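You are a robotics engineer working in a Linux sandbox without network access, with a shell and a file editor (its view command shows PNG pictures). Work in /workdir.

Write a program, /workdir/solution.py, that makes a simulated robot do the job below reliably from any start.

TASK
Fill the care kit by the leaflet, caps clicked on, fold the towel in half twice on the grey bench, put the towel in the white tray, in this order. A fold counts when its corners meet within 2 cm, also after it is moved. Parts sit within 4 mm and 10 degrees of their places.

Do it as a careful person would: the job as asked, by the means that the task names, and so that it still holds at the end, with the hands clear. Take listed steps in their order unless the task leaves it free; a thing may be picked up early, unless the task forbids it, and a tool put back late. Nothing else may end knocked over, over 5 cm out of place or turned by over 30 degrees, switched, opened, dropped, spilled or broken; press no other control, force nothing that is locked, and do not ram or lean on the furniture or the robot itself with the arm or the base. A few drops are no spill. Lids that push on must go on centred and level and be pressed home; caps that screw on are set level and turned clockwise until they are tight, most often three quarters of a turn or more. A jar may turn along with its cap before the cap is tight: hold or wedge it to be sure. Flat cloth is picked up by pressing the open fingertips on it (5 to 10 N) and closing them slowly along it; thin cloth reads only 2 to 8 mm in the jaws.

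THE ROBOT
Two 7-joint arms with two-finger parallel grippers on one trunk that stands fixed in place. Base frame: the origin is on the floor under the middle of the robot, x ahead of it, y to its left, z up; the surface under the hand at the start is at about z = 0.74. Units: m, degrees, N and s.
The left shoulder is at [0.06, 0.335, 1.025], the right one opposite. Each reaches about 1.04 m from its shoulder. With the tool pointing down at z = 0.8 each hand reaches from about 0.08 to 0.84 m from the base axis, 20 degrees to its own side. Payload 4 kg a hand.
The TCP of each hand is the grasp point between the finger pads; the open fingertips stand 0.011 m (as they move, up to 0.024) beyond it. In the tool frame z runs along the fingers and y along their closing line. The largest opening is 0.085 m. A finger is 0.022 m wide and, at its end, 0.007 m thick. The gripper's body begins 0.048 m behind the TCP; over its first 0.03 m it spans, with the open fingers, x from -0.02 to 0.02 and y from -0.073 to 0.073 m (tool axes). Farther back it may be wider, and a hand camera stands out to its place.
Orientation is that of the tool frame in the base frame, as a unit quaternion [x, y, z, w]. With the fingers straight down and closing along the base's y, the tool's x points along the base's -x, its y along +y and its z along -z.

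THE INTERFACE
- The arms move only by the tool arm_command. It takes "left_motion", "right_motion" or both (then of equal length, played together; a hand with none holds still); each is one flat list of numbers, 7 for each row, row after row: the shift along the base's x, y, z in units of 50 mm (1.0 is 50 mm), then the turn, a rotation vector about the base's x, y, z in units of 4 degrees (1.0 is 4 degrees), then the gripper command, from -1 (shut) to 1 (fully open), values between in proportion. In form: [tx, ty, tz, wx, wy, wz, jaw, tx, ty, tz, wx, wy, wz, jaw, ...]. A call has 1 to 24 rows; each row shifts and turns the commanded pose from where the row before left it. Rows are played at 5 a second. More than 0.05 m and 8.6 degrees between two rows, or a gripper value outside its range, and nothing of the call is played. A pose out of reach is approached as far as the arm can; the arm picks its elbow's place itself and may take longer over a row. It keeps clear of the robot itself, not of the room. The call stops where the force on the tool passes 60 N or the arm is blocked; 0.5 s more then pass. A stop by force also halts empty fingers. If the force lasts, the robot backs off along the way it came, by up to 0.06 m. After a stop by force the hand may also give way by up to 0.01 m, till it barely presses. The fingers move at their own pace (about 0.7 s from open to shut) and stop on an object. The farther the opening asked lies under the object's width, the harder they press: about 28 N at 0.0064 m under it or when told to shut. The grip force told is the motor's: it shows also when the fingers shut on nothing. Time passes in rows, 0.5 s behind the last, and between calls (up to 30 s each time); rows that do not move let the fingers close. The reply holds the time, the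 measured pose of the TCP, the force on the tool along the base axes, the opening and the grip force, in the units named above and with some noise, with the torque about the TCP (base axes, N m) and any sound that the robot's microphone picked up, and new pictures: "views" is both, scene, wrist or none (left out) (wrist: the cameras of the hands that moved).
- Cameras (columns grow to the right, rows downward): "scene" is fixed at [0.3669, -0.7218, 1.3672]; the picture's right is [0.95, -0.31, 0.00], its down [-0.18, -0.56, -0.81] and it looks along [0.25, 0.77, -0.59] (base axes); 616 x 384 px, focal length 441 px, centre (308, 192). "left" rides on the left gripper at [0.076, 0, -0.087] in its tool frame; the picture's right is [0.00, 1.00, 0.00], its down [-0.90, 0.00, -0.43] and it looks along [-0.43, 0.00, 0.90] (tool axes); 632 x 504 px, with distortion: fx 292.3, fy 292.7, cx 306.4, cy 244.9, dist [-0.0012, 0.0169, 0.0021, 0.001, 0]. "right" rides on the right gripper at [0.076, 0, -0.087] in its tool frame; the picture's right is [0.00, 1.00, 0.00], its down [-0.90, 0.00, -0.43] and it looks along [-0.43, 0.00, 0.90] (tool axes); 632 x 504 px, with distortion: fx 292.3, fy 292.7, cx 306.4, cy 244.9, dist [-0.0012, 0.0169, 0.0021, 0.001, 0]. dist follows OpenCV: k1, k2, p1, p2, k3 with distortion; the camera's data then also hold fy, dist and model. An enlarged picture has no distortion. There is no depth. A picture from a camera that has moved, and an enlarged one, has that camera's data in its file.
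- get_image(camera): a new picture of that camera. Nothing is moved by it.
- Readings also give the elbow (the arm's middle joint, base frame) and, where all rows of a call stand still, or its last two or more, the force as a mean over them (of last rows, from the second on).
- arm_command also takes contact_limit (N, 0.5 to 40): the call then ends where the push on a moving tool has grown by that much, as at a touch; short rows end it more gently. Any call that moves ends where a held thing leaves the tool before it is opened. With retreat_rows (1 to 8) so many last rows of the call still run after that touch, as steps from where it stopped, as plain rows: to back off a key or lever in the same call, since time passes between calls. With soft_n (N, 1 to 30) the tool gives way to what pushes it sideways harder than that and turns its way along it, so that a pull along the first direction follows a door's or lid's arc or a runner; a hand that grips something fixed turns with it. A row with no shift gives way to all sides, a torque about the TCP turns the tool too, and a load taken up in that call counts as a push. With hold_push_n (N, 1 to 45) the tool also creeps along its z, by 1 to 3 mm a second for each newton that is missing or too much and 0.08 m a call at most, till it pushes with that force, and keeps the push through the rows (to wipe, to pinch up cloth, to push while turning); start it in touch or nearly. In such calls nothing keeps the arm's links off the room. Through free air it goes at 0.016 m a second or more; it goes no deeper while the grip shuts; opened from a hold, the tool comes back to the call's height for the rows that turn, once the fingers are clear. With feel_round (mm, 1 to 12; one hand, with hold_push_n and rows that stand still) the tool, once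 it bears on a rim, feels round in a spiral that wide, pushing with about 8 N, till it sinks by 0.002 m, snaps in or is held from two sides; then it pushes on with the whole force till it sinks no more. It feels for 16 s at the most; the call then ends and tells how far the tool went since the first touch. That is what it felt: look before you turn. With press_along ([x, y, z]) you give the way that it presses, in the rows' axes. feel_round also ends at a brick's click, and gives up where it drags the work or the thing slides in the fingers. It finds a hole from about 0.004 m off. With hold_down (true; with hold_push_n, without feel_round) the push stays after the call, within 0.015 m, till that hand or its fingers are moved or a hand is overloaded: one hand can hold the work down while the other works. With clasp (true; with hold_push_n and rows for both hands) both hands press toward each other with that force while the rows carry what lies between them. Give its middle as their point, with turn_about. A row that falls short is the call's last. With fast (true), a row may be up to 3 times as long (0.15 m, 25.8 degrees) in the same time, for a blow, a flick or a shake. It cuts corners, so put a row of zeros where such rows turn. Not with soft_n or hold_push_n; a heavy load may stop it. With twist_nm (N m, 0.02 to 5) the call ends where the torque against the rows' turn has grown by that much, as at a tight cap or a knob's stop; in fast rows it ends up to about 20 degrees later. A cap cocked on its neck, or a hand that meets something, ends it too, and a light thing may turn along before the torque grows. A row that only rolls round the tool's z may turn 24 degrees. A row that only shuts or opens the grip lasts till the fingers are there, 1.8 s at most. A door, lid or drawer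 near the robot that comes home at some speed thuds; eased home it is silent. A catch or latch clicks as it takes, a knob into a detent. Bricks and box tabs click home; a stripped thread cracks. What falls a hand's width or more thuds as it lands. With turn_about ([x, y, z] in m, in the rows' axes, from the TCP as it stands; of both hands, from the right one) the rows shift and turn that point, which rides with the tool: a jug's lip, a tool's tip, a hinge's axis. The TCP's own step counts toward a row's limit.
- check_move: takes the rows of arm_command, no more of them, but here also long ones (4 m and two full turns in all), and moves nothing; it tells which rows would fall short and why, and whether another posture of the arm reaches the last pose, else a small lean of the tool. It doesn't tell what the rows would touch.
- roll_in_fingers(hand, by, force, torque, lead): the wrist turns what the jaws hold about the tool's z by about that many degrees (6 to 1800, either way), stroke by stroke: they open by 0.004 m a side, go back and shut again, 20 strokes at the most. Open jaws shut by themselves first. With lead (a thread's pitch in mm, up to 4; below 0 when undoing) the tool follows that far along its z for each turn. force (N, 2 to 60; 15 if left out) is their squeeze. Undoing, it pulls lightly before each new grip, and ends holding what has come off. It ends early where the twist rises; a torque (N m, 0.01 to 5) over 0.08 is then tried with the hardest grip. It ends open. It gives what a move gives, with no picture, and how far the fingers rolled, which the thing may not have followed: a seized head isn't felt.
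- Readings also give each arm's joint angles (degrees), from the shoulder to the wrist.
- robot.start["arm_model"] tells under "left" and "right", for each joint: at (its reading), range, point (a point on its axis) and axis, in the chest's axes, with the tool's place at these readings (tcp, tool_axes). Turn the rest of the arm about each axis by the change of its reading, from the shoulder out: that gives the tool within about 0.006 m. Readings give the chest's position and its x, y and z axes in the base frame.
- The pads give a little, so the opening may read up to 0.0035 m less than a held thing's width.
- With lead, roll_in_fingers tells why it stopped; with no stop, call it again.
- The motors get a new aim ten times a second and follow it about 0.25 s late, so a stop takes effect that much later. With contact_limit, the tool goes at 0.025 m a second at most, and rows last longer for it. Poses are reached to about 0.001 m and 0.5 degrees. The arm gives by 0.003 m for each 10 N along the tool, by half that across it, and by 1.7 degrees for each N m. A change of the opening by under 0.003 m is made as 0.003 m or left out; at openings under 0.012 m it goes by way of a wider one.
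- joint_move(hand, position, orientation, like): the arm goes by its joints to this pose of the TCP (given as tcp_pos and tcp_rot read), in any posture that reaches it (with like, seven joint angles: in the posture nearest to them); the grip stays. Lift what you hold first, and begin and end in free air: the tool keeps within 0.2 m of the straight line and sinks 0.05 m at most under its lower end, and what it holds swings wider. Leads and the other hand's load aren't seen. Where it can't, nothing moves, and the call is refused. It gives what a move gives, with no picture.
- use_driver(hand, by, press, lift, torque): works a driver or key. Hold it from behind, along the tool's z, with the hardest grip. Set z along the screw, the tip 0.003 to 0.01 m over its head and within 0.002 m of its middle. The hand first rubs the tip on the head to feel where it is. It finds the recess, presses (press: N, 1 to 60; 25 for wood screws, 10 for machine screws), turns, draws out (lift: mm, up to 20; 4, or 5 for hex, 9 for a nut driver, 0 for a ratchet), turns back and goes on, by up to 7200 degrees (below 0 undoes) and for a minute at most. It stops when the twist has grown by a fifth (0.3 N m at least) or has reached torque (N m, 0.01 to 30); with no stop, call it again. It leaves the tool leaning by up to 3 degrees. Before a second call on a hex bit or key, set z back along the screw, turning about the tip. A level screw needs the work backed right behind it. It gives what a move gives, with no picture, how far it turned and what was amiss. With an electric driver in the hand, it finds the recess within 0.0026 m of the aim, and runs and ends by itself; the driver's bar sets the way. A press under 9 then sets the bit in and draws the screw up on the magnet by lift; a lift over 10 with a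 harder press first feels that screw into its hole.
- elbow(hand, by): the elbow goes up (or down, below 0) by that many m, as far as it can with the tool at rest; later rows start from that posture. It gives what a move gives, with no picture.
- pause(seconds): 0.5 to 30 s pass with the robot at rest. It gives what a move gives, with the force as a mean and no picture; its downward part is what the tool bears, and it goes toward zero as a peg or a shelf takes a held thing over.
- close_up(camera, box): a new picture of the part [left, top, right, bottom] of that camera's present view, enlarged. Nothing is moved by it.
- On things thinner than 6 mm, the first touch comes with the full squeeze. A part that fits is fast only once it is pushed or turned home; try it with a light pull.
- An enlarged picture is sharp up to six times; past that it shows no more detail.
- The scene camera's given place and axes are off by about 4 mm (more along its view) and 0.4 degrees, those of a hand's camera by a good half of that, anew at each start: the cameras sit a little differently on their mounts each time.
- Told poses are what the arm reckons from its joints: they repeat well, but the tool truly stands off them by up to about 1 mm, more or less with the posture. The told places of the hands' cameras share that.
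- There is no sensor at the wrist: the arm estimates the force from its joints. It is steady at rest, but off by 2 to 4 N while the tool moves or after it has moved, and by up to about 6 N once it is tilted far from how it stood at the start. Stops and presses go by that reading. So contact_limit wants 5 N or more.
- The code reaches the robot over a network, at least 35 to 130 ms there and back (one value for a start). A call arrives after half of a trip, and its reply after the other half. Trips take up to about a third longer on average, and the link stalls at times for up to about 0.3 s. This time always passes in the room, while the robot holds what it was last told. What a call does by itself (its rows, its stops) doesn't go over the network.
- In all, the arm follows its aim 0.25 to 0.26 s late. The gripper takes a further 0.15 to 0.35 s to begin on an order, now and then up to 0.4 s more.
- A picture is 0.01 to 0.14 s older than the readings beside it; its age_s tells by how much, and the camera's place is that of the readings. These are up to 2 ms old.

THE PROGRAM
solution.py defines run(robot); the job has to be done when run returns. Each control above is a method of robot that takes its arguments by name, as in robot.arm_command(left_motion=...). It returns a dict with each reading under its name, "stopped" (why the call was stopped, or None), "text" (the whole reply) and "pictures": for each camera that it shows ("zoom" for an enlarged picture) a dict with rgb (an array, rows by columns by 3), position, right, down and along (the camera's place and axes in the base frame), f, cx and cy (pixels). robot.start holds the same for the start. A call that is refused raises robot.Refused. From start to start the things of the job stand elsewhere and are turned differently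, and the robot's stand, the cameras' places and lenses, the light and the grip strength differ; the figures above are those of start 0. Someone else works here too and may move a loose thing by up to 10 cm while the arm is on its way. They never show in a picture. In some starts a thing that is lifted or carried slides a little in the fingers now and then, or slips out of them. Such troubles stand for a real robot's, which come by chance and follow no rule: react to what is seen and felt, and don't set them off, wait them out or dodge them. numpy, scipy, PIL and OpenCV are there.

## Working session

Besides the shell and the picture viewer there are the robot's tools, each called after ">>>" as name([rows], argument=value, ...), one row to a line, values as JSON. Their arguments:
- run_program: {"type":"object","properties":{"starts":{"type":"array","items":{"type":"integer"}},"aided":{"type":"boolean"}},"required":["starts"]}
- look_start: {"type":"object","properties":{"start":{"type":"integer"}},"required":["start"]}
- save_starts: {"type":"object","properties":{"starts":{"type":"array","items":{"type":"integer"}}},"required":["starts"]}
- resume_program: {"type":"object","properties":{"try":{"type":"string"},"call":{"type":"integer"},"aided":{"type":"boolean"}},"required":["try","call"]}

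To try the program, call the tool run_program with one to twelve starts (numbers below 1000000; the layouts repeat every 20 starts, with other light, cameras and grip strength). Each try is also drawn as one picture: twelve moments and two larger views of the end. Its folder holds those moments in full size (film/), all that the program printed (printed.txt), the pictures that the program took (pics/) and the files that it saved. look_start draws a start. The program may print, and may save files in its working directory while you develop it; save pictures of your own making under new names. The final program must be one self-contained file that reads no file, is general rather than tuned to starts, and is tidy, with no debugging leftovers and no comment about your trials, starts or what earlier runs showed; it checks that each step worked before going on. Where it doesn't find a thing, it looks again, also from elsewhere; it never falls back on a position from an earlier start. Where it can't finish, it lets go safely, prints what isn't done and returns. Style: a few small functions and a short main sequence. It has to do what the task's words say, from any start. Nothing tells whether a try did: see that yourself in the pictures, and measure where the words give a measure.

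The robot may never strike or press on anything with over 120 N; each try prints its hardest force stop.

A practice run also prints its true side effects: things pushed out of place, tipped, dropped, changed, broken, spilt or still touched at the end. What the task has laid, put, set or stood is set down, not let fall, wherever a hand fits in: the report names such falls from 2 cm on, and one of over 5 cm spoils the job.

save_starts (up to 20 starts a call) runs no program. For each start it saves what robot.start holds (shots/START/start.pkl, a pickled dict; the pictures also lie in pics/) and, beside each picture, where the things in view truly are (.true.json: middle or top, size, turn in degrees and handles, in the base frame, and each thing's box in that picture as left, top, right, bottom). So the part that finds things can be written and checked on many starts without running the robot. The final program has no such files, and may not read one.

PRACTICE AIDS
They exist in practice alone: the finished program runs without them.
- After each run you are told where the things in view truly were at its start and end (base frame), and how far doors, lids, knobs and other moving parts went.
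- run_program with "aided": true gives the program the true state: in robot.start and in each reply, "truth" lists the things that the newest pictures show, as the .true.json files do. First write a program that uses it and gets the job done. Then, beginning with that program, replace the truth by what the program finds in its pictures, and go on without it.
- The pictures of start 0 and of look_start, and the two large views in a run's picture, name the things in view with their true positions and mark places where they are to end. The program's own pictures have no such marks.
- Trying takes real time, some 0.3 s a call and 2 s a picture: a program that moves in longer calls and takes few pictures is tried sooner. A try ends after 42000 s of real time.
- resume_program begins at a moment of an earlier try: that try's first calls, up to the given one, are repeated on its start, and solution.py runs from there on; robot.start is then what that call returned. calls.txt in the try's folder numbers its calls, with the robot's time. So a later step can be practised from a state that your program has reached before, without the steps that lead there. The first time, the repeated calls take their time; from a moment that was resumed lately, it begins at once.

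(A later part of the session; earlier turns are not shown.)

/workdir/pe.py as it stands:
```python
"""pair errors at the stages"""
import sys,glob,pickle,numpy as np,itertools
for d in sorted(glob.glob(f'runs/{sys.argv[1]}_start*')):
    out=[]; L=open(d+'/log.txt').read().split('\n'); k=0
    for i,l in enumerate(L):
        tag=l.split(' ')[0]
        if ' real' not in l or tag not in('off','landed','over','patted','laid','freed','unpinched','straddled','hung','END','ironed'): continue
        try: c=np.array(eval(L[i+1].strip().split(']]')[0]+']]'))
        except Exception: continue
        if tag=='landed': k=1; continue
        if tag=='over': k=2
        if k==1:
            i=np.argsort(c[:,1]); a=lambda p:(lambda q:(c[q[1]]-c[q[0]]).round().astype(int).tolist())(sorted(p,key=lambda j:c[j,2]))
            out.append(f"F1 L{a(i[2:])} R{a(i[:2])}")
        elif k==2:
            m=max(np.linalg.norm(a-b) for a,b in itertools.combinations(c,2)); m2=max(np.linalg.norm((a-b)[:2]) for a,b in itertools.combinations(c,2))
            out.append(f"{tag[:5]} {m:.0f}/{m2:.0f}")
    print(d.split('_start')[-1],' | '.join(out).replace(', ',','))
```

```bash
cd /workdir; cat exp_towel12.py; cat f2.py; cat pv.py
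```

```text
import sys; sys.path.insert(0,'/workdir')
import os, sol, dev, json, pickle, glob
from sol import *
dev.install(sol)
CFG={}
def corners(self):
    t=dev.truth(self.arms.reply,'towel') or dev.PICS.get('truth')
    return np.array(t['own_corners'])
def nearest(self,p):
    c=corners(self); return c[np.linalg.norm(c-p,axis=1).argmin()]
def in_tool(p,c): return rotation(p).inv().apply(c-fingertip(p))
mm=lambda v:(np.asarray(v)*1000).round().astype(int).tolist()
# tag: (hand whose fingertips the scene camera enlarges or 'c' for the corners, hand cameras to take)
SHOTS={'lifted':('left',[]),'flank':(None,[]),'gripped':('left',[]),'FOLD1':(None,[]),'FOLD2':(None,[]),'over':(None,['left']),'look':(None,[]),'END':('c',[]),
       'overtray':('right',[]),'laid':('right',[]),'off':('c',[]),'find':(None,[]),'arc':(None,[]),'arc2':('left',[]),'uncurled':('left',[]),'straddled':('right',[]),'hung':('right',[]),
       'freed':('c',['right']),'unpinched':('c',['right']),'patted':('c',['right'])}
def note(self,tag,value=None):
    arms=self.arms; c=corners(self); arms.mount['scene']=np.zeros(6); CFG['towel']=self
    if tag=='tip': return dev.log('   flank err',mm(value-nearest(self,value)))
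    if tag.endswith(' off'):
        p=arms.pose[tag.split()[0]]; d=np.linalg.norm(c-fingertip(p),axis=1)
        return dev.log('   ',tag,[mm(in_tool(p,k)) for k in c[d<max(0.1,d.min()+1e-6)]])
    if tag=='near':
        b=c[np.argsort(c[:,2])[:2]]; b=b[np.argsort(-b[:,1])]
        return dev.log('   near err',[(mm(value[h][0]-b[k,:2]),'z',mm(b[k,2]-0.74),'gap',mm(value[h][1])) for k,h in enumerate(HANDS)],mm(np.linalg.norm(value['left'][0]-value['right'][0])))
    if tag=='stack':
        return dev.log('   stack err',[mm(value-k[:2]) for k in c[np.argsort(c[:,1])[:2]]])
    dev.note(self,tag); tag=tag.split()[0]
    if tag=='look':
        CFG.setdefault('t0',arms.reply['t'])
        if arms.reply['t']-CFG['t0']>LIMIT: raise Failed('dev time limit')
    if tag not in SHOTS: return
    who,cams=SHOTS[tag]; pics={h:p for h,p in (arms.reply.get('pictures') or {}).items() if h in HANDS}; zoom={}
    if who:
        point=c.mean(axis=0) if who=='c' else fingertip(arms.pose[who])-0.04*UP
        zoom['scene']=arms.close_up('scene',arms.robot.start['pictures']['scene'],point,0.16)
    for h in cams:
        if h not in pics: pics[h]=arms.robot.get_image(camera=h)['pictures'][h]
    n=len(glob.glob('snap_*.pkl'))
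    pickle.dump(dict(tag=tag,t=arms.reply['t'],wide={h:remounted(p,arms.mount[h]) for h,p in pics.items()},zoom=zoom,corners=c,pose={h:p.copy() for h,p in arms.pose.items()}),open(f'snap_{n:02d}_{tag}.pkl','wb'))
Towel.note=note
real_survey=Towel.survey_bench
def survey_bench(self):
    dev.log('KIT done',self.arms.reply['t'],CFG['v']); real_survey(self)
Towel.survey_bench=survey_bench
real_middle=Towel.to_middle
Towel.to_middle=lambda self,end:self.uncurl(end[0]+MIDDLE,-20) if CFG['v']=='A2' else real_middle(self,end)
Towel.ahead=lambda self,layers:MIDDLE if layers==2 and CFG['v']=='A2' else AHEAD
real_first=Towel.first_fold
def first_fold(self,hold):
    CFG['n']=CFG.get('n',0)+1; real_first(self,hold,CFG['v']=='B' and CFG['n']==1)
Towel.first_fold=first_fold
real_fill=Kit.fill
def fill(self):
    try: real_fill(self)
    except Failed as why: dev.log('KIT FAILED',why); self.rise(HOVER_Z+0.05); self.go(changed(self.arms.pose['right'],opening=OPEN))
if not os.environ.get('SMOKE'): Kit.fill=fill
real_lay_in=Towel.lay_in
def lay_in(self,tray):
    real_lay_in(self,tray); arms=self.arms; c=from_frame(tray,POCKET)
    arms.go('right',within_reach('right',changed(arms.pose['right'],z=BENCH_Z+0.17)))
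    arms.go('right',within_reach('right',view_pose('right',at_height(c,BENCH_Z),0.3,arms.pose['right'][3],0,20)),rest=1,views='wrist')
    self.note('END'); dev.log('in tray',mm(to_frame(tray,corners(self))-POCKET))
Towel.lay_in=lay_in
def run(robot):
    s=dev.start_no(); dev.watch(robot,None); dev.count_pics(robot); CFG.clear(); k=STARTS.index(s) if s in STARTS else s
    CFG.update(v=('A1','A2','B')[k%3])
    sol.run(robot)
LIMIT=200
STARTS=[140,141,142,143,144,145,146,147,149,150,151,152]
import sys,re,glob,numpy as np,dev
run=sys.argv[1]
for s in sys.argv[2:]:
    L=open(f'runs/{run}_start{s}/log.txt').read().split('\n'); bx,by=dev.BENCH[int(s)%20]; left=(by+0.6425)*1000
    i0=max(i for i,l in enumerate(L) if l.startswith('FOLD1')); print('==',s,[l for l in L if l.startswith('KIT')][0][14:],'(y from left edge; bottomL topL | bottomR topR)'); order=None
    for i in range(i0,len(L)):
        l=L[i]; tag=l.split(' ')[0]
        if ' real' in l and tag in('FOLD1','slid','under','gripped','arc2','over','off','patted'):
            c=np.array(eval(L[i+1].strip().split(']]')[0]+']]'))-[0,round(left),0]
            if order is None:
                k=np.argsort(-c[:,1]); order=sorted(k[:2])+sorted(k[2:])
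            w=re.findall(r' w([\d.]+)',l); p=np.array(eval(re.search(r'\|l (\[.*?\])',l)[1]))*1000-[0,left,740]
            print(f' {tag:7s} w{w[0]:4s}',' '.join(f'{x},{y},{z}' for x,y,z in c[order]),' tcp',p.round().astype(int).tolist() if tag in('gripped','over') else '')
            if tag=='patted': break
        elif re.search('edge |stack err|corner \[',l): print('    ',l.strip()[:110])
"""pv.py ncols width half 'RUN_s1,s2:tagregex:cam:which' : plan views round corners. which: lowL/lowR (bottom corners by side), stack (mean of right ones), mean, hiL"""
import sys,glob,pickle,re,numpy as np,cv2
from sol import *
cols,W,half=int(sys.argv[1]),int(sys.argv[2]),float(sys.argv[3]); tiles=[]
for a in sys.argv[4:]:
    run,tag,cams,which,*lim=a.split(':'); r,ss=run.split('_')
    for s in ss.split(','):
        fs=[f for f in sorted(glob.glob(f'runs/{r}_start{s}/snap_*.pkl')) if re.fullmatch(r'(\d+_)?('+tag+')',f.split('snap_')[-1][:-4])]
        if lim: fs=[fs[int(k)] for k in lim[0].split(',') if -len(fs)<=int(k)<len(fs)]
        for f in fs:
            d=pickle.load(open(f,'rb')); c=d['corners']
            for cam,w in zip(cams.split(','),which.split(',')):
                p=d['zoom'].get(cam) or d['wide'].get(cam)
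                if p is None: continue
                low=c[np.argsort(c[:,2])[:2]]; low=low[np.argsort(-low[:,1])]; byy=c[np.argsort(-c[:,1])]
                ctr={'lowL':low[0],'lowR':low[1],'L':byy[:2].mean(0),'R':byy[2:].mean(0),'mean':c.mean(0),'sq':c.mean(0)+[.07,.07,0]}[w]
                plan=Plan(ctr,half,2*half/W,BENCH_Z+0.003); im=plan.draw(p,p['rgb'])[::-1,::-1,::-1][:W,:W].copy()
                for j,k in enumerate(c):
                    pp=p['position']; g=pp+(k-pp)*(plan.z-pp[2])/(k[2]-pp[2]); i,jj=plan.size-1-plan.index(g)
                    if abs(i)<5000 and abs(jj)<5000: cv2.circle(im,(int(jj),int(i)),2,[(0,0,255),(0,255,0),(255,0,0),(255,0,255)][j],-1)
                t=f"{s} {f.split('snap_')[-1][:-4]} {cam[0]}"; cv2.putText(im,t,(3,12),0,0.42,(0,0,0),3); cv2.putText(im,t,(3,12),0,0.42,(255,255,255),1); tiles.append(im)
while len(tiles)%cols: tiles.append(tiles[0]*0)
cv2.imwrite('viz/a.png',np.vstack([np.hstack(tiles[i:i+cols]) for i in range(0,len(tiles),cols)])); print(len(tiles))
```

```bash
cd /workdir; python3 f2.py 050 140 141 142 143 144 145 146 147 149 150 151 152
```

```text
== 140  A1 (y from left edge; bottomL topL | bottomR topR)
 FOLD1   w85.3 440,-38,1 439,-42,7 406,-327,4 409,-329,4  tcp 
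     corner [([439.0, 369.0], 87, 0.96)]
 slid    w85.3 442,16,-21 440,26,0 440,-263,4 443,-264,4  tcp 
     edge 0.0 overhang 0.022
 under   w69.8 403,10,-2 400,4,7 448,-273,4 452,-274,4  tcp 
 gripped w2.9  405,13,-3 401,7,6 448,-273,4 452,-274,4  tcp [467, 28, 9]
 under   w28.4 464,43,-22 451,45,-13 437,-244,4 442,-246,4  tcp 
 gripped w2.5  463,43,-19 447,43,-10 437,-244,4 442,-246,4  tcp [509, 30, 9]
 arc2    w2.5  451,-152,136 446,-169,131 437,-244,4 442,-246,4  tcp 
     corner [([437.0, 159.0], 84, 0.79)]
     stack err [[-5, -1], [0, -3]]
 over    w2.5  448,-241,29 446,-256,16 437,-244,4 442,-246,4  tcp [505, -230, 30]
 off     w17.6 447,-250,14 442,-258,1 437,-244,3 441,-246,3  tcp 
     corner [([437.0, 170.0], 120, 0.0), ([440.0, 147.0], 93, 0.37)]
 patted  w85.0 447,-249,12 443,-257,2 437,-243,3 442,-245,3  tcp 
== 141  A2 (y from left edge; bottomL topL | bottomR topR)
 FOLD1   w85.1 391,-40,1 389,-43,14 365,-330,4 366,-329,6  tcp 
     corner [([387.0, 317.0], 87, 0.88)]
 slid    w85.1 392,6,-21 388,27,-4 389,-264,4 390,-263,6  tcp 
     edge 0.0 overhang 0.022
 under   w71.3 398,15,-16 383,24,2 389,-264,4 390,-263,6  tcp 
 gripped w8.5  399,17,-17 382,24,0 389,-264,4 390,-263,6  tcp [457, 28, 8]
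 slid    w85.1 390,9,-19 381,24,-3 389,-264,4 390,-263,6  tcp 
     edge -0.005 overhang 0.02
 under   w69.9 365,6,-13 354,14,4 395,-269,4 396,-268,6  tcp 
 gripped w2.8  368,7,-15 355,16,5 396,-269,4 398,-268,6  tcp [452, 28, 10]
 arc2    w2.8  384,-106,76 415,-195,81 397,-263,4 398,-263,6  tcp 
     corner [([395.0, 90.0], 85, 0.87)]
     stack err [[-2, -3], [-3, -3]]
 over    w2.8  381,-214,23 407,-265,10 397,-263,1 398,-263,3  tcp [463, -248, 32]
 off     w17.7 384,-212,31 407,-265,9 397,-263,1 398,-263,3  tcp 
     corner [([402.0, 93.0], 123, 0.01)]
 patted  w85.1 383,-214,21 384,-257,4 397,-263,2 398,-263,4  tcp 
== 142  B (y from left edge; bottomL topL | bottomR topR)
 FOLD1   w85.1 408,-28,2 411,-20,1 370,-317,8 378,-314,1  tcp 
     corner [([410.0, 288.0], 90, 0.9)]
 slid    w85.1 409,19,-6 412,27,-11 408,-271,8 415,-267,1  tcp 
     edge 0.0 overhang 0.023
 under   w70.4 403,18,1 408,27,3 408,-271,8 415,-267,1  tcp 
 gripped w2.9  402,22,4 410,29,7 408,-271,8 415,-267,1  tcp [439, 31, 10]
 under   w28.1 437,39,2 450,45,7 399,-251,8 407,-248,1  tcp 
 gripped w2.3  437,37,7 450,44,12 399,-251,8 407,-248,1  tcp [480, 30, 10]
 arc2    w2.3  434,-142,137 449,-148,148 398,-247,8 406,-244,1  tcp 
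     corner [([395.0, 57.0], 77, 0.61)]
     stack err [[-3, -2], [-11, -5]]
 over    w2.3  420,-238,34 434,-247,43 395,-243,7 404,-241,1  tcp [465, -236, 32]
 off     w18.4 417,-254,14 425,-256,11 394,-241,8 403,-239,1  tcp 
     corner [([396.0, 65.0], 105, 0.15), ([423.0, 50.0], 154, 0.0)]
 patted  w85.1 416,-256,9 425,-256,9 394,-242,7 402,-240,1  tcp 
== 143  A1 (y from left edge; bottomL topL | bottomR topR)
 FOLD1   w85.1 438,-18,3 435,-9,2 396,-301,3 403,-300,1  tcp 
     corner [([436.0, 297.0], 94, 0.89)]
 slid    w85.1 440,19,-9 436,25,-16 433,-264,3 440,-262,1  tcp 
     edge -0.001 overhang 0.024
 under   w70.3 390,2,3 383,8,1 446,-276,3 452,-273,1  tcp 
 gripped w2.8  388,2,3 383,9,1 446,-277,3 452,-273,1  tcp [462, 28, 10]
 under   w28.3 429,33,-20 433,34,-34 432,-248,3 439,-245,1  tcp 
 gripped w2.4  429,34,-19 433,32,-34 431,-247,3 438,-245,1  tcp [504, 29, 10]
 arc2    w2.4  432,-142,107 415,-134,129 430,-245,3 437,-243,1  tcp 
     corner [([430.0, 60.0], 81, 0.74)]
     stack err [[0, -1], [-7, -3]]
 over    w2.4  471,-265,12 415,-246,16 429,-245,3 436,-244,1  tcp [498, -231, 32]
 off     w17.8 462,-269,12 411,-251,1 429,-246,3 436,-244,1  tcp 
     corner [([411.0, 55.0], 92, 0.88)]
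 patted  w84.7 462,-269,12 410,-251,1 428,-246,3 436,-244,1  tcp 
== 144  A2 (y from left edge; bottomL topL | bottomR topR)
 FOLD1   w85.3 423,-40,1 424,-45,3 391,-332,5 397,-334,4  tcp 
     corner [([422.0, 315.0], 83, 0.87)]
 slid    w85.3 426,29,-8 426,25,0 424,-266,5 430,-267,4  tcp 
     edge 0.0 overhang 0.024
 under   w70.3 423,28,-3 422,22,0 424,-266,5 431,-267,4  tcp 
 gripped w2.3  423,29,0 424,24,2 424,-266,5 431,-267,4  tcp [493, 28, 9]
 arc2    w2.3  448,-97,116 437,-182,111 422,-248,5 428,-249,4  tcp 
     corner [([419.0, 106.0], 78, 0.61)]
     stack err [[-9, -1], [-3, -2]]
 over    w2.3  425,-246,11 427,-252,7 421,-246,3 428,-248,3  tcp [488, -234, 30]
 off     w18.5 421,-246,7 426,-252,4 421,-246,2 428,-248,3  tcp 
     corner [([427.0, 105.0], 89, 0.55)]
 patted  w85.3 420,-246,7 425,-252,4 421,-246,2 428,-248,3  tcp 
== 145  B (y from left edge; bottomL topL | bottomR topR)
 FOLD1   w85.1 335,-17,3 332,-16,1 302,-309,1 308,-310,1  tcp 
     corner [([333.0, 291.0], 89, 0.98)]
 slid    w85.1 335,21,-17 333,20,-19 328,-265,1 334,-265,1  tcp 
     edge 0.0 overhang 0.02
 under   w70.5 308,17,-2 307,18,-4 333,-270,1 339,-269,1  tcp 
 gripped w2.9  307,19,1 307,19,-1 333,-270,1 339,-269,1  tcp [360, 30, 9]
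 under   w27.6 339,33,-4 341,35,-5 329,-264,1 335,-263,1  tcp 
 gripped w2.9  339,33,-4 341,35,-4 329,-263,1 335,-263,1  tcp [402, 30, 9]
 arc2    w2.5  341,-163,122 341,-150,133 327,-259,1 333,-259,1  tcp 
     corner [([328.0, 44.0], 85, 0.91)]
     stack err [[1, -3], [-5, -3]]
 over    w2.5  335,-253,26 335,-252,28 327,-258,1 334,-258,1  tcp [395, -246, 32]
 off     w18.4 332,-262,11 331,-257,11 327,-258,1 334,-258,1  tcp 
     corner [([328.0, 49.0], 79, 0.47)]
 patted  w85.1 332,-262,8 330,-258,9 326,-258,1 333,-258,1  tcp 
== 146  green cap is not in its place (y from left edge; bottomL topL | bottomR topR)
 FOLD1   w85.3 434,-51,1 433,-58,10 401,-338,3 405,-342,1  tcp 
     corner [([431.0, 408.0], 85, 0.85)]
 slid    w85.3 438,20,-13 435,20,2 432,-265,2 435,-270,1  tcp 
     edge 0.0 overhang 0.023
 under   w71.1 437,26,-2 433,18,8 432,-265,2 435,-270,1  tcp 
 gripped w2.4  436,28,10 433,18,10 432,-265,2 435,-270,1  tcp [460, 30, 10]
 under   w27.9 477,47,1 456,38,5 425,-245,2 428,-250,1  tcp 
 gripped w2.4  475,47,3 455,34,20 425,-244,2 428,-250,1  tcp [501, 30, 9]
 arc2    w2.4  475,-136,151 459,-164,132 425,-243,2 428,-248,1  tcp 
     corner [([427.0, 212.0], 84, 0.25)]
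     stack err [[-1, 4], [2, -1]]
 over    w2.4  469,-228,50 453,-245,22 425,-243,2 428,-248,1  tcp [495, -226, 32]
 off     w17.7 464,-250,13 451,-253,5 425,-243,3 428,-248,1  tcp 
     corner [([428.0, 208.0], 83, 0.52)]
 patted  w84.7 464,-250,13 451,-253,4 425,-243,2 427,-249,1  tcp 
== 147  A2 (y from left edge; bottomL topL | bottomR topR)
 FOLD1   w85.2 494,-46,1 492,-46,6 456,-334,5 458,-336,6  tcp 
     corner [([490.0, 211.0], 89, 0.98)]
 slid    w85.2 496,10,-22 492,28,-4 493,-264,5 496,-264,6  tcp 
     edge 0.0 overhang 0.023
 under   w70.5 470,12,-13 464,18,2 499,-268,5 502,-268,6  tcp 
 gripped w2.9  469,13,-13 462,18,2 499,-268,5 502,-269,6  tcp [561, 29, 9]
 arc2    w2.3  504,-94,80 524,-188,74 503,-244,5 509,-247,4  tcp 
     corner [([503.0, 6.0], 82, 0.69)]
     stack err [[-6, -3], [0, -6]]
 over    w2.3  496,-213,32 513,-250,4 503,-244,3 508,-247,3  tcp [571, -231, 30]
 off     w18.5 493,-222,26 513,-249,4 503,-244,3 508,-247,3  tcp 
     corner [([493.0, 32.0], 145, 0.0), ([504.0, 13.0], 89, 0.11)]
 patted  w85.2 494,-233,13 514,-248,4 504,-243,3 509,-246,3  tcp 
== 149  B (y from left edge; bottomL topL | bottomR topR)
 FOLD1   w85.2 432,-50,3 428,-26,2 403,-341,8 405,-320,1  tcp 
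     corner [([431.0, 379.0], 96, 0.88)]
 slid    w85.2 430,8,1 430,26,-15 431,-286,8 432,-266,1  tcp 
     edge -0.003 overhang 0.021
 under   w70.5 429,7,3 429,28,7 431,-286,8 432,-266,1  tcp 
 gripped w2.7  425,8,3 432,31,12 430,-286,7 432,-265,1  tcp [455, 30, 9]
 under   w27.6 454,23,-4 468,43,13 421,-271,7 424,-251,1  tcp 
 gripped w2.7  447,25,-4 469,44,13 420,-269,7 424,-249,1  tcp [497, 30, 9]
 arc2    w2.4  444,-142,122 468,-142,149 420,-266,7 424,-247,1  tcp 
     corner [([416.0, 139.0], 74, 0.51)]
     stack err [[-4, -1], [-8, -20]]
 over    w2.4  436,-252,18 456,-264,40 420,-267,8 423,-247,1  tcp [484, -252, 32]
 off     w18.3 434,-254,15 445,-271,2 420,-266,8 423,-247,1  tcp 
     corner [([419.0, 143.0], 93, 0.66), ([453.0, 134.0], 169, 0.0)]
 patted  w85.2 432,-255,13 445,-271,1 419,-266,5 423,-247,1  tcp 
== 150  A1 (y from left edge; bottomL topL | bottomR topR)
 FOLD1   w85.3 333,-28,3 333,-27,6 296,-319,7 294,-317,10  tcp 
     corner [([331.0, 230.0], 87, 0.95)]
 slid    w85.3 334,19,-18 332,27,-7 334,-266,7 332,-264,9  tcp 
     edge 0.0 overhang 0.022
 under   w71.1 330,26,11 328,24,16 334,-266,7 332,-265,9  tcp 
 gripped w2.4  331,26,7 329,26,10 334,-266,7 332,-265,9  tcp [360, 27, 10]
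 under   w27.9 377,47,15 373,48,17 324,-241,7 322,-239,8  tcp 
 gripped w2.4  376,48,15 371,48,17 323,-241,7 321,-239,9  tcp [401, 28, 10]
 arc2    w2.4  375,-149,155 371,-154,152 324,-242,7 322,-240,9  tcp 
     corner [([317.0, 16.0], 82, 0.84)]
     stack err [[-7, 2], [-5, 0]]
 over    w2.4  361,-239,51 357,-243,43 324,-245,7 322,-244,9  tcp [387, -228, 32]
 off     w18.0 353,-250,11 353,-258,5 324,-245,7 322,-244,9  tcp 
     corner [([322.0, 11.0], 116, 0.02)]
 patted  w84.7 353,-250,11 352,-259,5 324,-246,5 322,-245,7  tcp 
== 151  A2 (y from left edge; bottomL topL | bottomR topR)
 FOLD1   w85.1 345,-48,4 338,-49,6 299,-339,5 297,-339,7  tcp 
     corner [([337.0, 208.0], 89, 0.98)]
 slid    w85.1 346,28,-14 337,28,-7 339,-264,4 337,-264,7  tcp 
     edge -0.002 overhang 0.024
 under   w69.9 294,17,1 285,11,5 350,-271,5 348,-273,7  tcp 
 gripped w2.3  293,17,1 283,11,4 352,-271,5 350,-272,7  tcp [405, 28, 10]
 arc2    w2.3  392,-76,52 290,-111,85 356,-250,4 354,-251,7  tcp 
     corner [([349.0, 1.0], 81, 0.73)]
     stack err [[-5, -4], [-7, -5]]
 over    w2.3  410,-142,25 355,-244,4 356,-250,1 354,-251,3  tcp [416, -236, 31]
 off     w17.9 415,-149,18 352,-244,4 356,-250,1 354,-251,3  tcp 
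     corner [([338.0, 8.0], 115, 0.17)]
 patted  w85.1 415,-149,17 339,-248,1 355,-250,1 353,-251,2  tcp 
== 152  B (y from left edge; bottomL topL | bottomR topR)
 FOLD1   w85.3 329,-19,2 331,-15,3 301,-311,2 305,-309,1  tcp 
     corner [([329.0, 292.0], 88, 0.9)]
 slid    w85.3 330,24,-3 333,29,-5 328,-269,2 332,-266,1  tcp 
     edge 0.0 overhang 0.024
 under   w72.0 327,23,2 330,27,4 328,-269,3 332,-266,1  tcp 
 gripped w2.7  326,25,3 331,30,5 328,-269,3 332,-266,1  tcp [359, 31, 10]
 under   w27.9 363,43,0 372,45,8 320,-250,2 325,-247,1  tcp 
 gripped w2.7  363,43,4 372,45,12 320,-250,2 325,-247,1  tcp [401, 31, 9]
 arc2    w2.3  360,-146,140 372,-149,147 320,-247,2 324,-245,1  tcp 
     corner [([319.0, 56.0], 83, 0.82)]
     stack err [[-1, -3], [-5, -5]]
 over    w2.3  354,-252,30 361,-248,40 319,-246,2 324,-244,1  tcp [389, -235, 30]
 off     w18.5 348,-262,10 355,-259,7 319,-247,3 324,-244,1  tcp 
     corner [([351.0, 43.0], 155, 0.0), ([321.0, 61.0], 114, 0.04)]
 patted  w84.8 348,-263,8 355,-259,7 318,-247,3 323,-245,1  tcp /workdir/f2.py:15: SyntaxWarning: invalid escape sequence '\['
  elif re.search('edge |stack err|corner \[',l): print('    ',l.strip()[:110])
```

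```bash
cd /workdir; python3 z2.py 4 400 '050_140,141,142,143,144,145,146,147,149,150,151,152:off:scene' 2>&1 | tail -2; cat z2.py; ls runs/050_start150/
```

```text
24
"""z2.py ncols width  RUN_start:tag:cam[:w] ...  (tag may be regex; cam scene/left/right; w = wide picture)"""
import sys,glob,pickle,re,numpy as np,cv2
from sol import project
cols,W=int(sys.argv[1]),int(sys.argv[2]); tiles=[]
for a in sys.argv[3:]:
    run,tag,cams,*w=a.split(':')
    r,ss=run.split('_')
    for s in ss.split(','):
      for f in sorted(glob.glob(f'runs/{r}_start{s}/snap_*.pkl')):
        name=f.split('snap_')[-1][:-4]
        if not re.fullmatch(r'(\d+_)?('+tag+')(_\\w+)?',name): continue
        d=pickle.load(open(f,'rb'))
        for cam in cams.split(','):
            p=d['wide' if w else 'zoom'].get(cam)
            if p is None: continue
            im=p['rgb'][:,:,::-1].copy(); k=W/im.shape[1]; im=cv2.resize(im,(W,int(W*0.8)),interpolation=cv2.INTER_AREA); ky=im.shape[0]/p['rgb'].shape[0]
            for j,(u,v) in enumerate(project(p,d['corners'])):
                if abs(u)<5000 and abs(v)<5000: cv2.circle(im,(int(u*k),int(v*ky)),2,[(0,0,255),(0,255,0),(255,0,0),(255,0,255)][j],-1)
            cv2.putText(im,f'{s} {name} {cam[0]}',(3,12),0,0.42,(0,0,0),3); cv2.putText(im,f'{s} {name} {cam[0]}',(3,12),0,0.42,(255,255,255),1)
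            tiles.append(im)
while len(tiles)%cols: tiles.append(tiles[0]*0)
cv2.imwrite('viz/a.png',np.vstack([np.hstack(tiles[i:i+cols]) for i in range(0,len(tiles),cols)]))
print(len(tiles))
calls.txt
film
film.png
joints.jsonl
log.txt
pics
printed.txt
snap_00_look.pkl
snap_01_lifted.pkl
snap_02_look.pkl
snap_03_find.pkl
snap_04_flank.pkl
snap_05_flank.pkl
snap_06_find.pkl
snap_07_find.pkl
snap_08_gripped.pkl
snap_09_lifted.pkl
snap_10_arc.pkl
snap_11_arc.pkl
snap_12_off.pkl
snap_13_FOLD1.pkl
snap_14_find.pkl
snap_15_find.pkl
snap_16_gripped.pkl
snap_17_uncurled.pkl
snap_18_gripped.pkl
snap_19_arc2.pkl
snap_20_over.pkl
snap_21_off.pkl
snap_22_find.pkl
snap_23_FOLD2.pkl
snap_24_patted.pkl
snap_25_straddled.pkl
snap_26_hung.pkl
snap_27_overtray.pkl
snap_28_laid.pkl
snap_29_freed.pkl
snap_30_patted.pkl
snap_31_patted.pkl
snap_32_END.pkl
solution.py
```

```bash
cd /workdir; python3 pv.py 4 400 0.12 '050_140,141,142,143,144,145,146,147,149,150,151,152:FOLD2:left:sq' 2>&1 | tail -2
```

```text
12
```

View /workdir/viz/a.png

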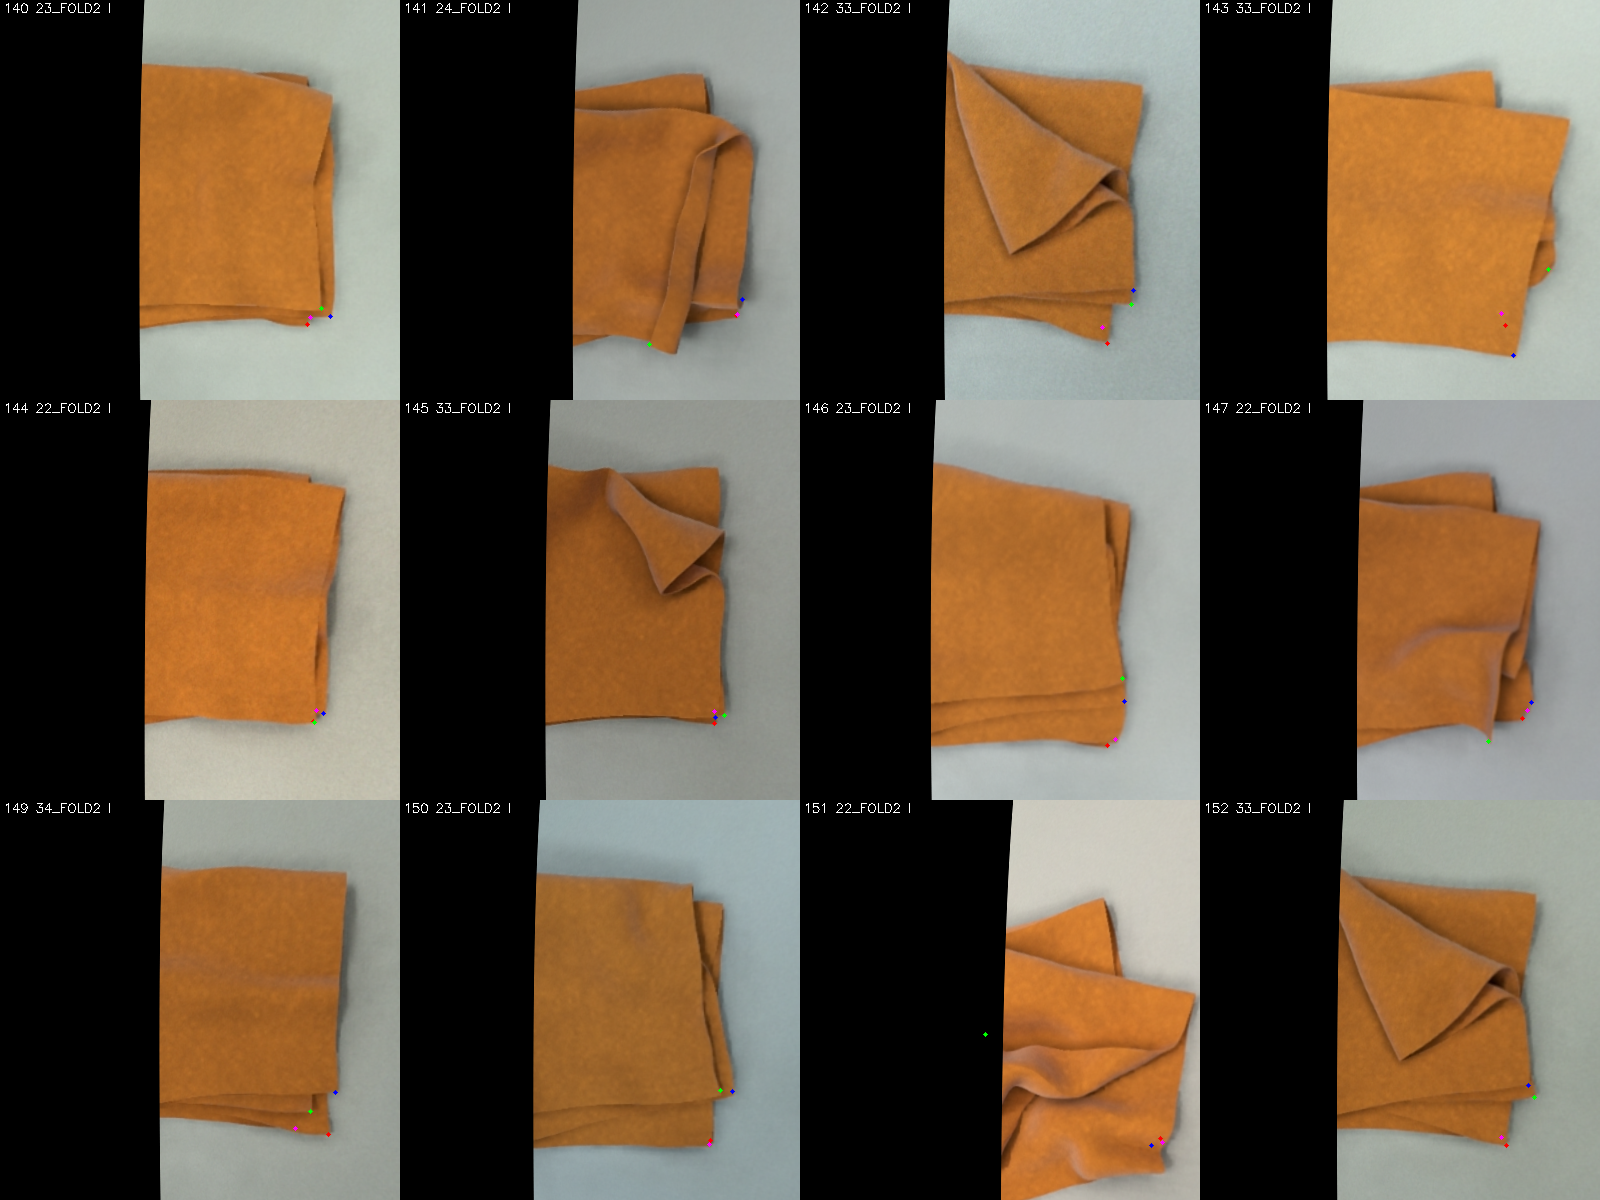

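```bash
cd /workdir; ls runs | grep 049; python3 pe.py 049; python3 pv.py 4 400 0.12 "049_$(ls runs | grep 049_start | sed 's/049_start//' | paste -sd,):FOLD2:left:sq" 2>&1 | tail -2
```

```text
049_start120
049_start121
049_start122
049_start123
049_start124
049_start125
049_start126
049_start127
049_start128
049_start130
049_start133
049_start138
120 F1 L[0,-4,2] R[10,-3,2]
121 F1 L[-1,0,6] R[2,-1,1] | over 27/27 | off 23/22 | patte 23/21 | strad 27/13 | hung 28/13 | laid 27/11 | freed 27/9 | unpin 35/25 | patte 42/36 | END 42/36
122 F1 L[3,-6,13] R[-14,10,1] | over 60/58 | off 39/29 | patte 33/30 | strad 40/19 | hung 46/18 | laid 57/18 | freed 50/17 | unpin 33/28 | patte 36/34 | END 36/34
123 F1 L[12,-11,2] R[2,-4,10] | over 36/33 | off 34/32 | patte 35/34 | strad 28/16 | hung 35/16 | laid 33/23 | freed 33/30 | unpin 45/41 | patte 45/41 | END 45/41
124 F1 L[-1,-9,4] R[10,-5,7] | over 29/27 | off 28/28 | patte 27/27 | strad 18/18 | hung 22/17 | laid 24/23 | freed 26/26 | patte 27/27 | patte 27/27 | END 27/27
125 F1 L[-21,21,0] R[-5,2,8] | over 41/41 | off 39/39 | patte 40/40 | strad 35/34 | hung 35/35 | laid 35/35 | freed 33/32 | patte 36/36 | patte 39/39 | END 39/39
126 F1 L[-12,-9,10] R[-10,8,0] | over 54/36 | off 29/24 | patte 31/27 | strad 39/29 | hung 43/21 | laid 35/24 | freed 37/26 | patte 40/33 | patte 36/34 | END 36/34
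127 F1 L[-4,-9,12] R[1,1,2]
128 F1 L[0,0,2] R[-5,2,0] | over 32/18 | off 21/11 | patte 19/11 | strad 14/12 | hung 26/19 | laid 29/19 | freed 23/14 | unpin 24/17 | patte 20/17 | END 20/17
130 F1 L[-1,-7,9] R[-8,4,0] | over 59/57 | off 41/40 | patte 40/40 | strad 31/26 | hung 35/26 | laid 46/37 | freed 49/47 | unpin 56/56 | patte 59/59 | END 59/59
133 F1 L[-4,-4,11] R[-6,4,2] | over 32/18 | off 16/11 | patte 13/9 | strad 17/13 | hung 16/13 | laid 14/12 | freed 31/21 | unpin 28/26 | patte 30/28 | END 30/28
138 
12
```

View /workdir/viz/a.png

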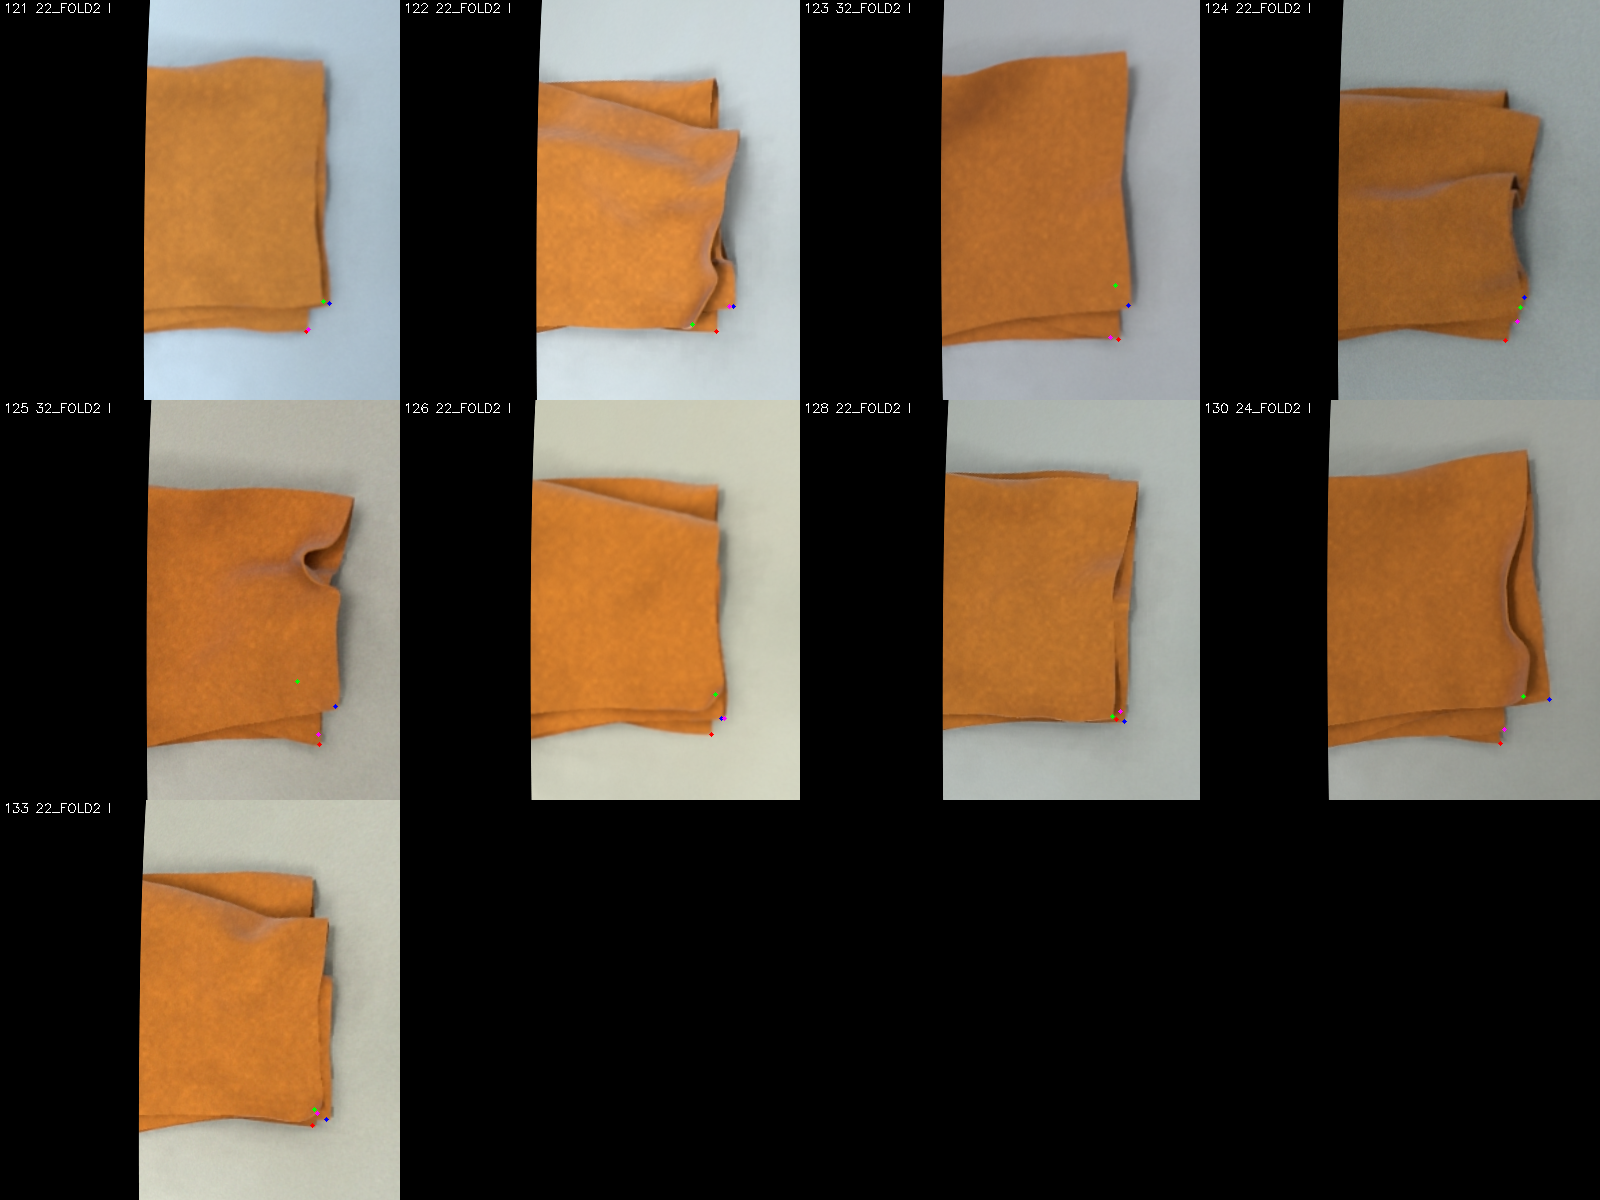

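```bash
cd /workdir; sed -i "s/\[l for l in L if l.startswith('KIT')\]\[0\]\[14:\]/([l for l in L if l.startswith('KIT')]+[''])[0][14:]/; s/re.search('edge |stack err|corner \\\\\[',l)/re.search(r'edge |stack err',l)/" f2.py; python3 f2.py 049 121 122 123 124 125 126 128 130 133 2>/dev/null | grep -v "FOLD1\|patted\|slid\|under"
```

```text
== 121 (0.07, False, True) (y from left edge; bottomL topL | bottomR topR)
     edge 0.0 overhang 0.023
 gripped w2.4  339,27,-6 334,28,6 333,-265,6 334,-266,7  tcp [404, 28, 10]
 arc2    w2.4  343,-172,124 349,-184,117 333,-260,6 334,-262,7  tcp 
     stack err [[-3, 0], [-2, -2]]
 arc2    w2.4  348,-255,57 357,-262,46 333,-260,6 334,-262,7  tcp 
     stack err [[10, 4], [-13, 4]]
 over    w2.4  348,-259,20 354,-268,3 330,-255,1 332,-256,2  tcp [412, -248, 32]
 off     w18.5 347,-262,11 345,-268,1 328,-254,1 330,-255,3  tcp 
== 122 (0.055, True, True) (y from left edge; bottomL topL | bottomR topR)
     edge 0.0 overhang 0.02
 gripped w4.6  451,5,-19 422,28,2 423,-257,2 438,-265,1  tcp [480, 30, 7]
 arc2    w3.8  460,-128,113 463,-192,100 423,-257,2 438,-265,1  tcp 
     stack err [[-14, 11], [1, 3]]
 arc2    w3.8  460,-195,70 439,-253,54 423,-257,2 438,-265,1  tcp 
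     stack err [[-14, 10], [1, 2]]
 over    w3.8  454,-212,22 437,-267,10 423,-258,2 438,-266,2  tcp [480, -246, 30]
 off     w17.8 429,-240,30 438,-268,4 423,-258,3 438,-266,2  tcp 
== 123 (0.07, True, True) (y from left edge; bottomL topL | bottomR topR)
     edge 0.0 overhang 0.018
 gripped w2.8  444,18,3 435,29,1 431,-268,10 429,-264,1  tcp [501, 29, 10]
 arc2    w2.4  470,-176,97 453,-184,113 431,-268,10 429,-264,1  tcp 
     stack err [[1, 1], [3, -3]]
 arc2    w2.4  460,-253,49 443,-258,65 430,-268,9 429,-265,1  tcp 
     stack err [[13, 2], [14, -1]]
 over    w2.4  461,-260,15 449,-269,18 429,-266,9 428,-262,1  tcp [512, -254, 31]
 off     w18.5 460,-263,12 448,-271,10 428,-266,7 428,-262,1  tcp 
== 124 (0.055, False, False) (y from left edge; bottomL topL | bottomR topR)
     edge 0.0 overhang 0.021
 gripped w2.7  425,29,-1 420,19,4 423,-266,1 434,-271,8  tcp [476, 28, 10]
 arc2    w2.3  427,-163,130 430,-176,117 423,-264,1 435,-268,8  tcp 
     stack err [[-1, 0], [11, -4]]
 arc2    w2.3  453,-256,63 452,-259,50 423,-264,1 435,-268,8  tcp 
     stack err [[-3, 3], [9, -1]]
 over    w2.3  443,-266,17 448,-271,13 422,-264,1 434,-268,7  tcp [486, -254, 31]
 off     w18.5 441,-271,5 447,-274,4 421,-263,1 433,-269,6  tcp 
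== 125 (0.07, False, False) (y from left edge; bottomL topL | bottomR topR)
     edge 0.0 overhang 0.018
 gripped w2.9  342,6,3 326,31,3 320,-263,9 325,-265,1  tcp [390, 28, 10]
 arc2    w2.6  344,-161,111 339,-176,131 319,-259,9 323,-260,1  tcp 
     stack err [[-4, 3], [0, 2]]
 arc2    w2.6  341,-229,54 337,-252,67 318,-259,9 323,-260,1  tcp 
     stack err [[12, 2], [17, 1]]
 over    w2.6  356,-244,11 348,-265,20 318,-259,9 323,-260,1  tcp [403, -246, 32]
 off     w17.9 355,-246,12 340,-269,6 318,-259,9 323,-260,1  tcp 
== 126 (0.055, True, False) (y from left edge; bottomL topL | bottomR topR)
     edge 0.0 overhang 0.028
 gripped w2.8  468,34,-8 444,28,13 445,-254,1 455,-260,1  tcp [499, 31, 8]
 arc2    w2.4  467,-147,141 461,-179,109 445,-254,1 455,-260,1  tcp 
     stack err [[-6, 10], [4, 4]]
 arc2    w2.4  472,-210,94 459,-241,61 445,-254,1 456,-260,1  tcp 
     stack err [[-6, 9], [5, 3]]
 over    w2.4  470,-227,41 455,-256,15 445,-253,1 456,-260,1  tcp [502, -239, 30]
 off     w18.4 469,-253,18 455,-259,8 445,-254,1 455,-262,1  tcp 
== 128 (0.055, False, True) (y from left edge; bottomL topL | bottomR topR)
     edge 0.0 overhang 0.021
 gripped w2.9  334,29,-1 326,26,3 329,-263,6 333,-264,6  tcp [384, 30, 10]
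 arc2    w2.3  333,-139,134 336,-176,121 330,-263,6 334,-264,6  tcp 
     stack err [[-4, 2], [0, 1]]
 arc2    w2.3  333,-234,79 339,-255,55 330,-263,6 334,-264,6  tcp 
     stack err [[-4, 2], [0, 1]]
 over    w2.3  334,-246,32 333,-264,11 330,-261,5 335,-262,4  tcp [385, -251, 30]
 off     w17.9 332,-255,22 328,-265,5 329,-261,3 334,-263,3  tcp 
== 130 (0.07, False, True) (y from left edge; bottomL topL | bottomR topR)
     edge 0.0 overhang 0.017
 gripped w8.7  368,22,-21 350,23,8 351,-263,5 359,-266,5  tcp [419, 30, 8]
     edge 0.0 overhang 0.014
 gripped w3.2  376,11,-25 360,39,5 352,-254,5 360,-256,5  tcp [420, 29, 10]
 arc2    w2.9  374,-124,119 378,-189,132 351,-249,5 359,-251,5  tcp 
     stack err [[-7, 3], [1, 1]]
 arc2    w2.9  372,-196,75 392,-259,58 351,-249,5 359,-251,5  tcp 
     stack err [[-28, 9], [5, 1]]
 over    w2.9  381,-213,22 407,-262,1 352,-249,4 360,-251,5  tcp [433, -239, 32]
 off     w18.1 380,-256,31 378,-279,1 352,-248,6 360,-251,5  tcp 
== 133 (0.055, True, True) (y from left edge; bottomL topL | bottomR topR)
     edge -0.002 overhang 0.02
 gripped w2.4  436,29,-5 420,27,9 422,-261,6 428,-265,4  tcp [477, 28, 10]
 arc2    w2.4  434,-165,127 468,-192,100 422,-262,6 428,-265,4  tcp 
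     stack err [[-8, -1], [-2, -4]]
 arc2    w2.4  432,-237,83 432,-259,59 422,-262,6 428,-265,4  tcp 
     stack err [[-8, 3], [-2, 0]]
 over    w2.4  432,-252,33 431,-270,10 421,-261,5 428,-265,4  tcp [476, -253, 31]
 off     w18.4 431,-261,16 425,-270,6 421,-262,4 428,-265,4  tcp 
```

```bash
cd /workdir; python3 z2.py 4 400 '049_121,124,126,133:arc2|over:scene' '050_142,145,146,150:arc2|over:scene' 
```

```text
12
```

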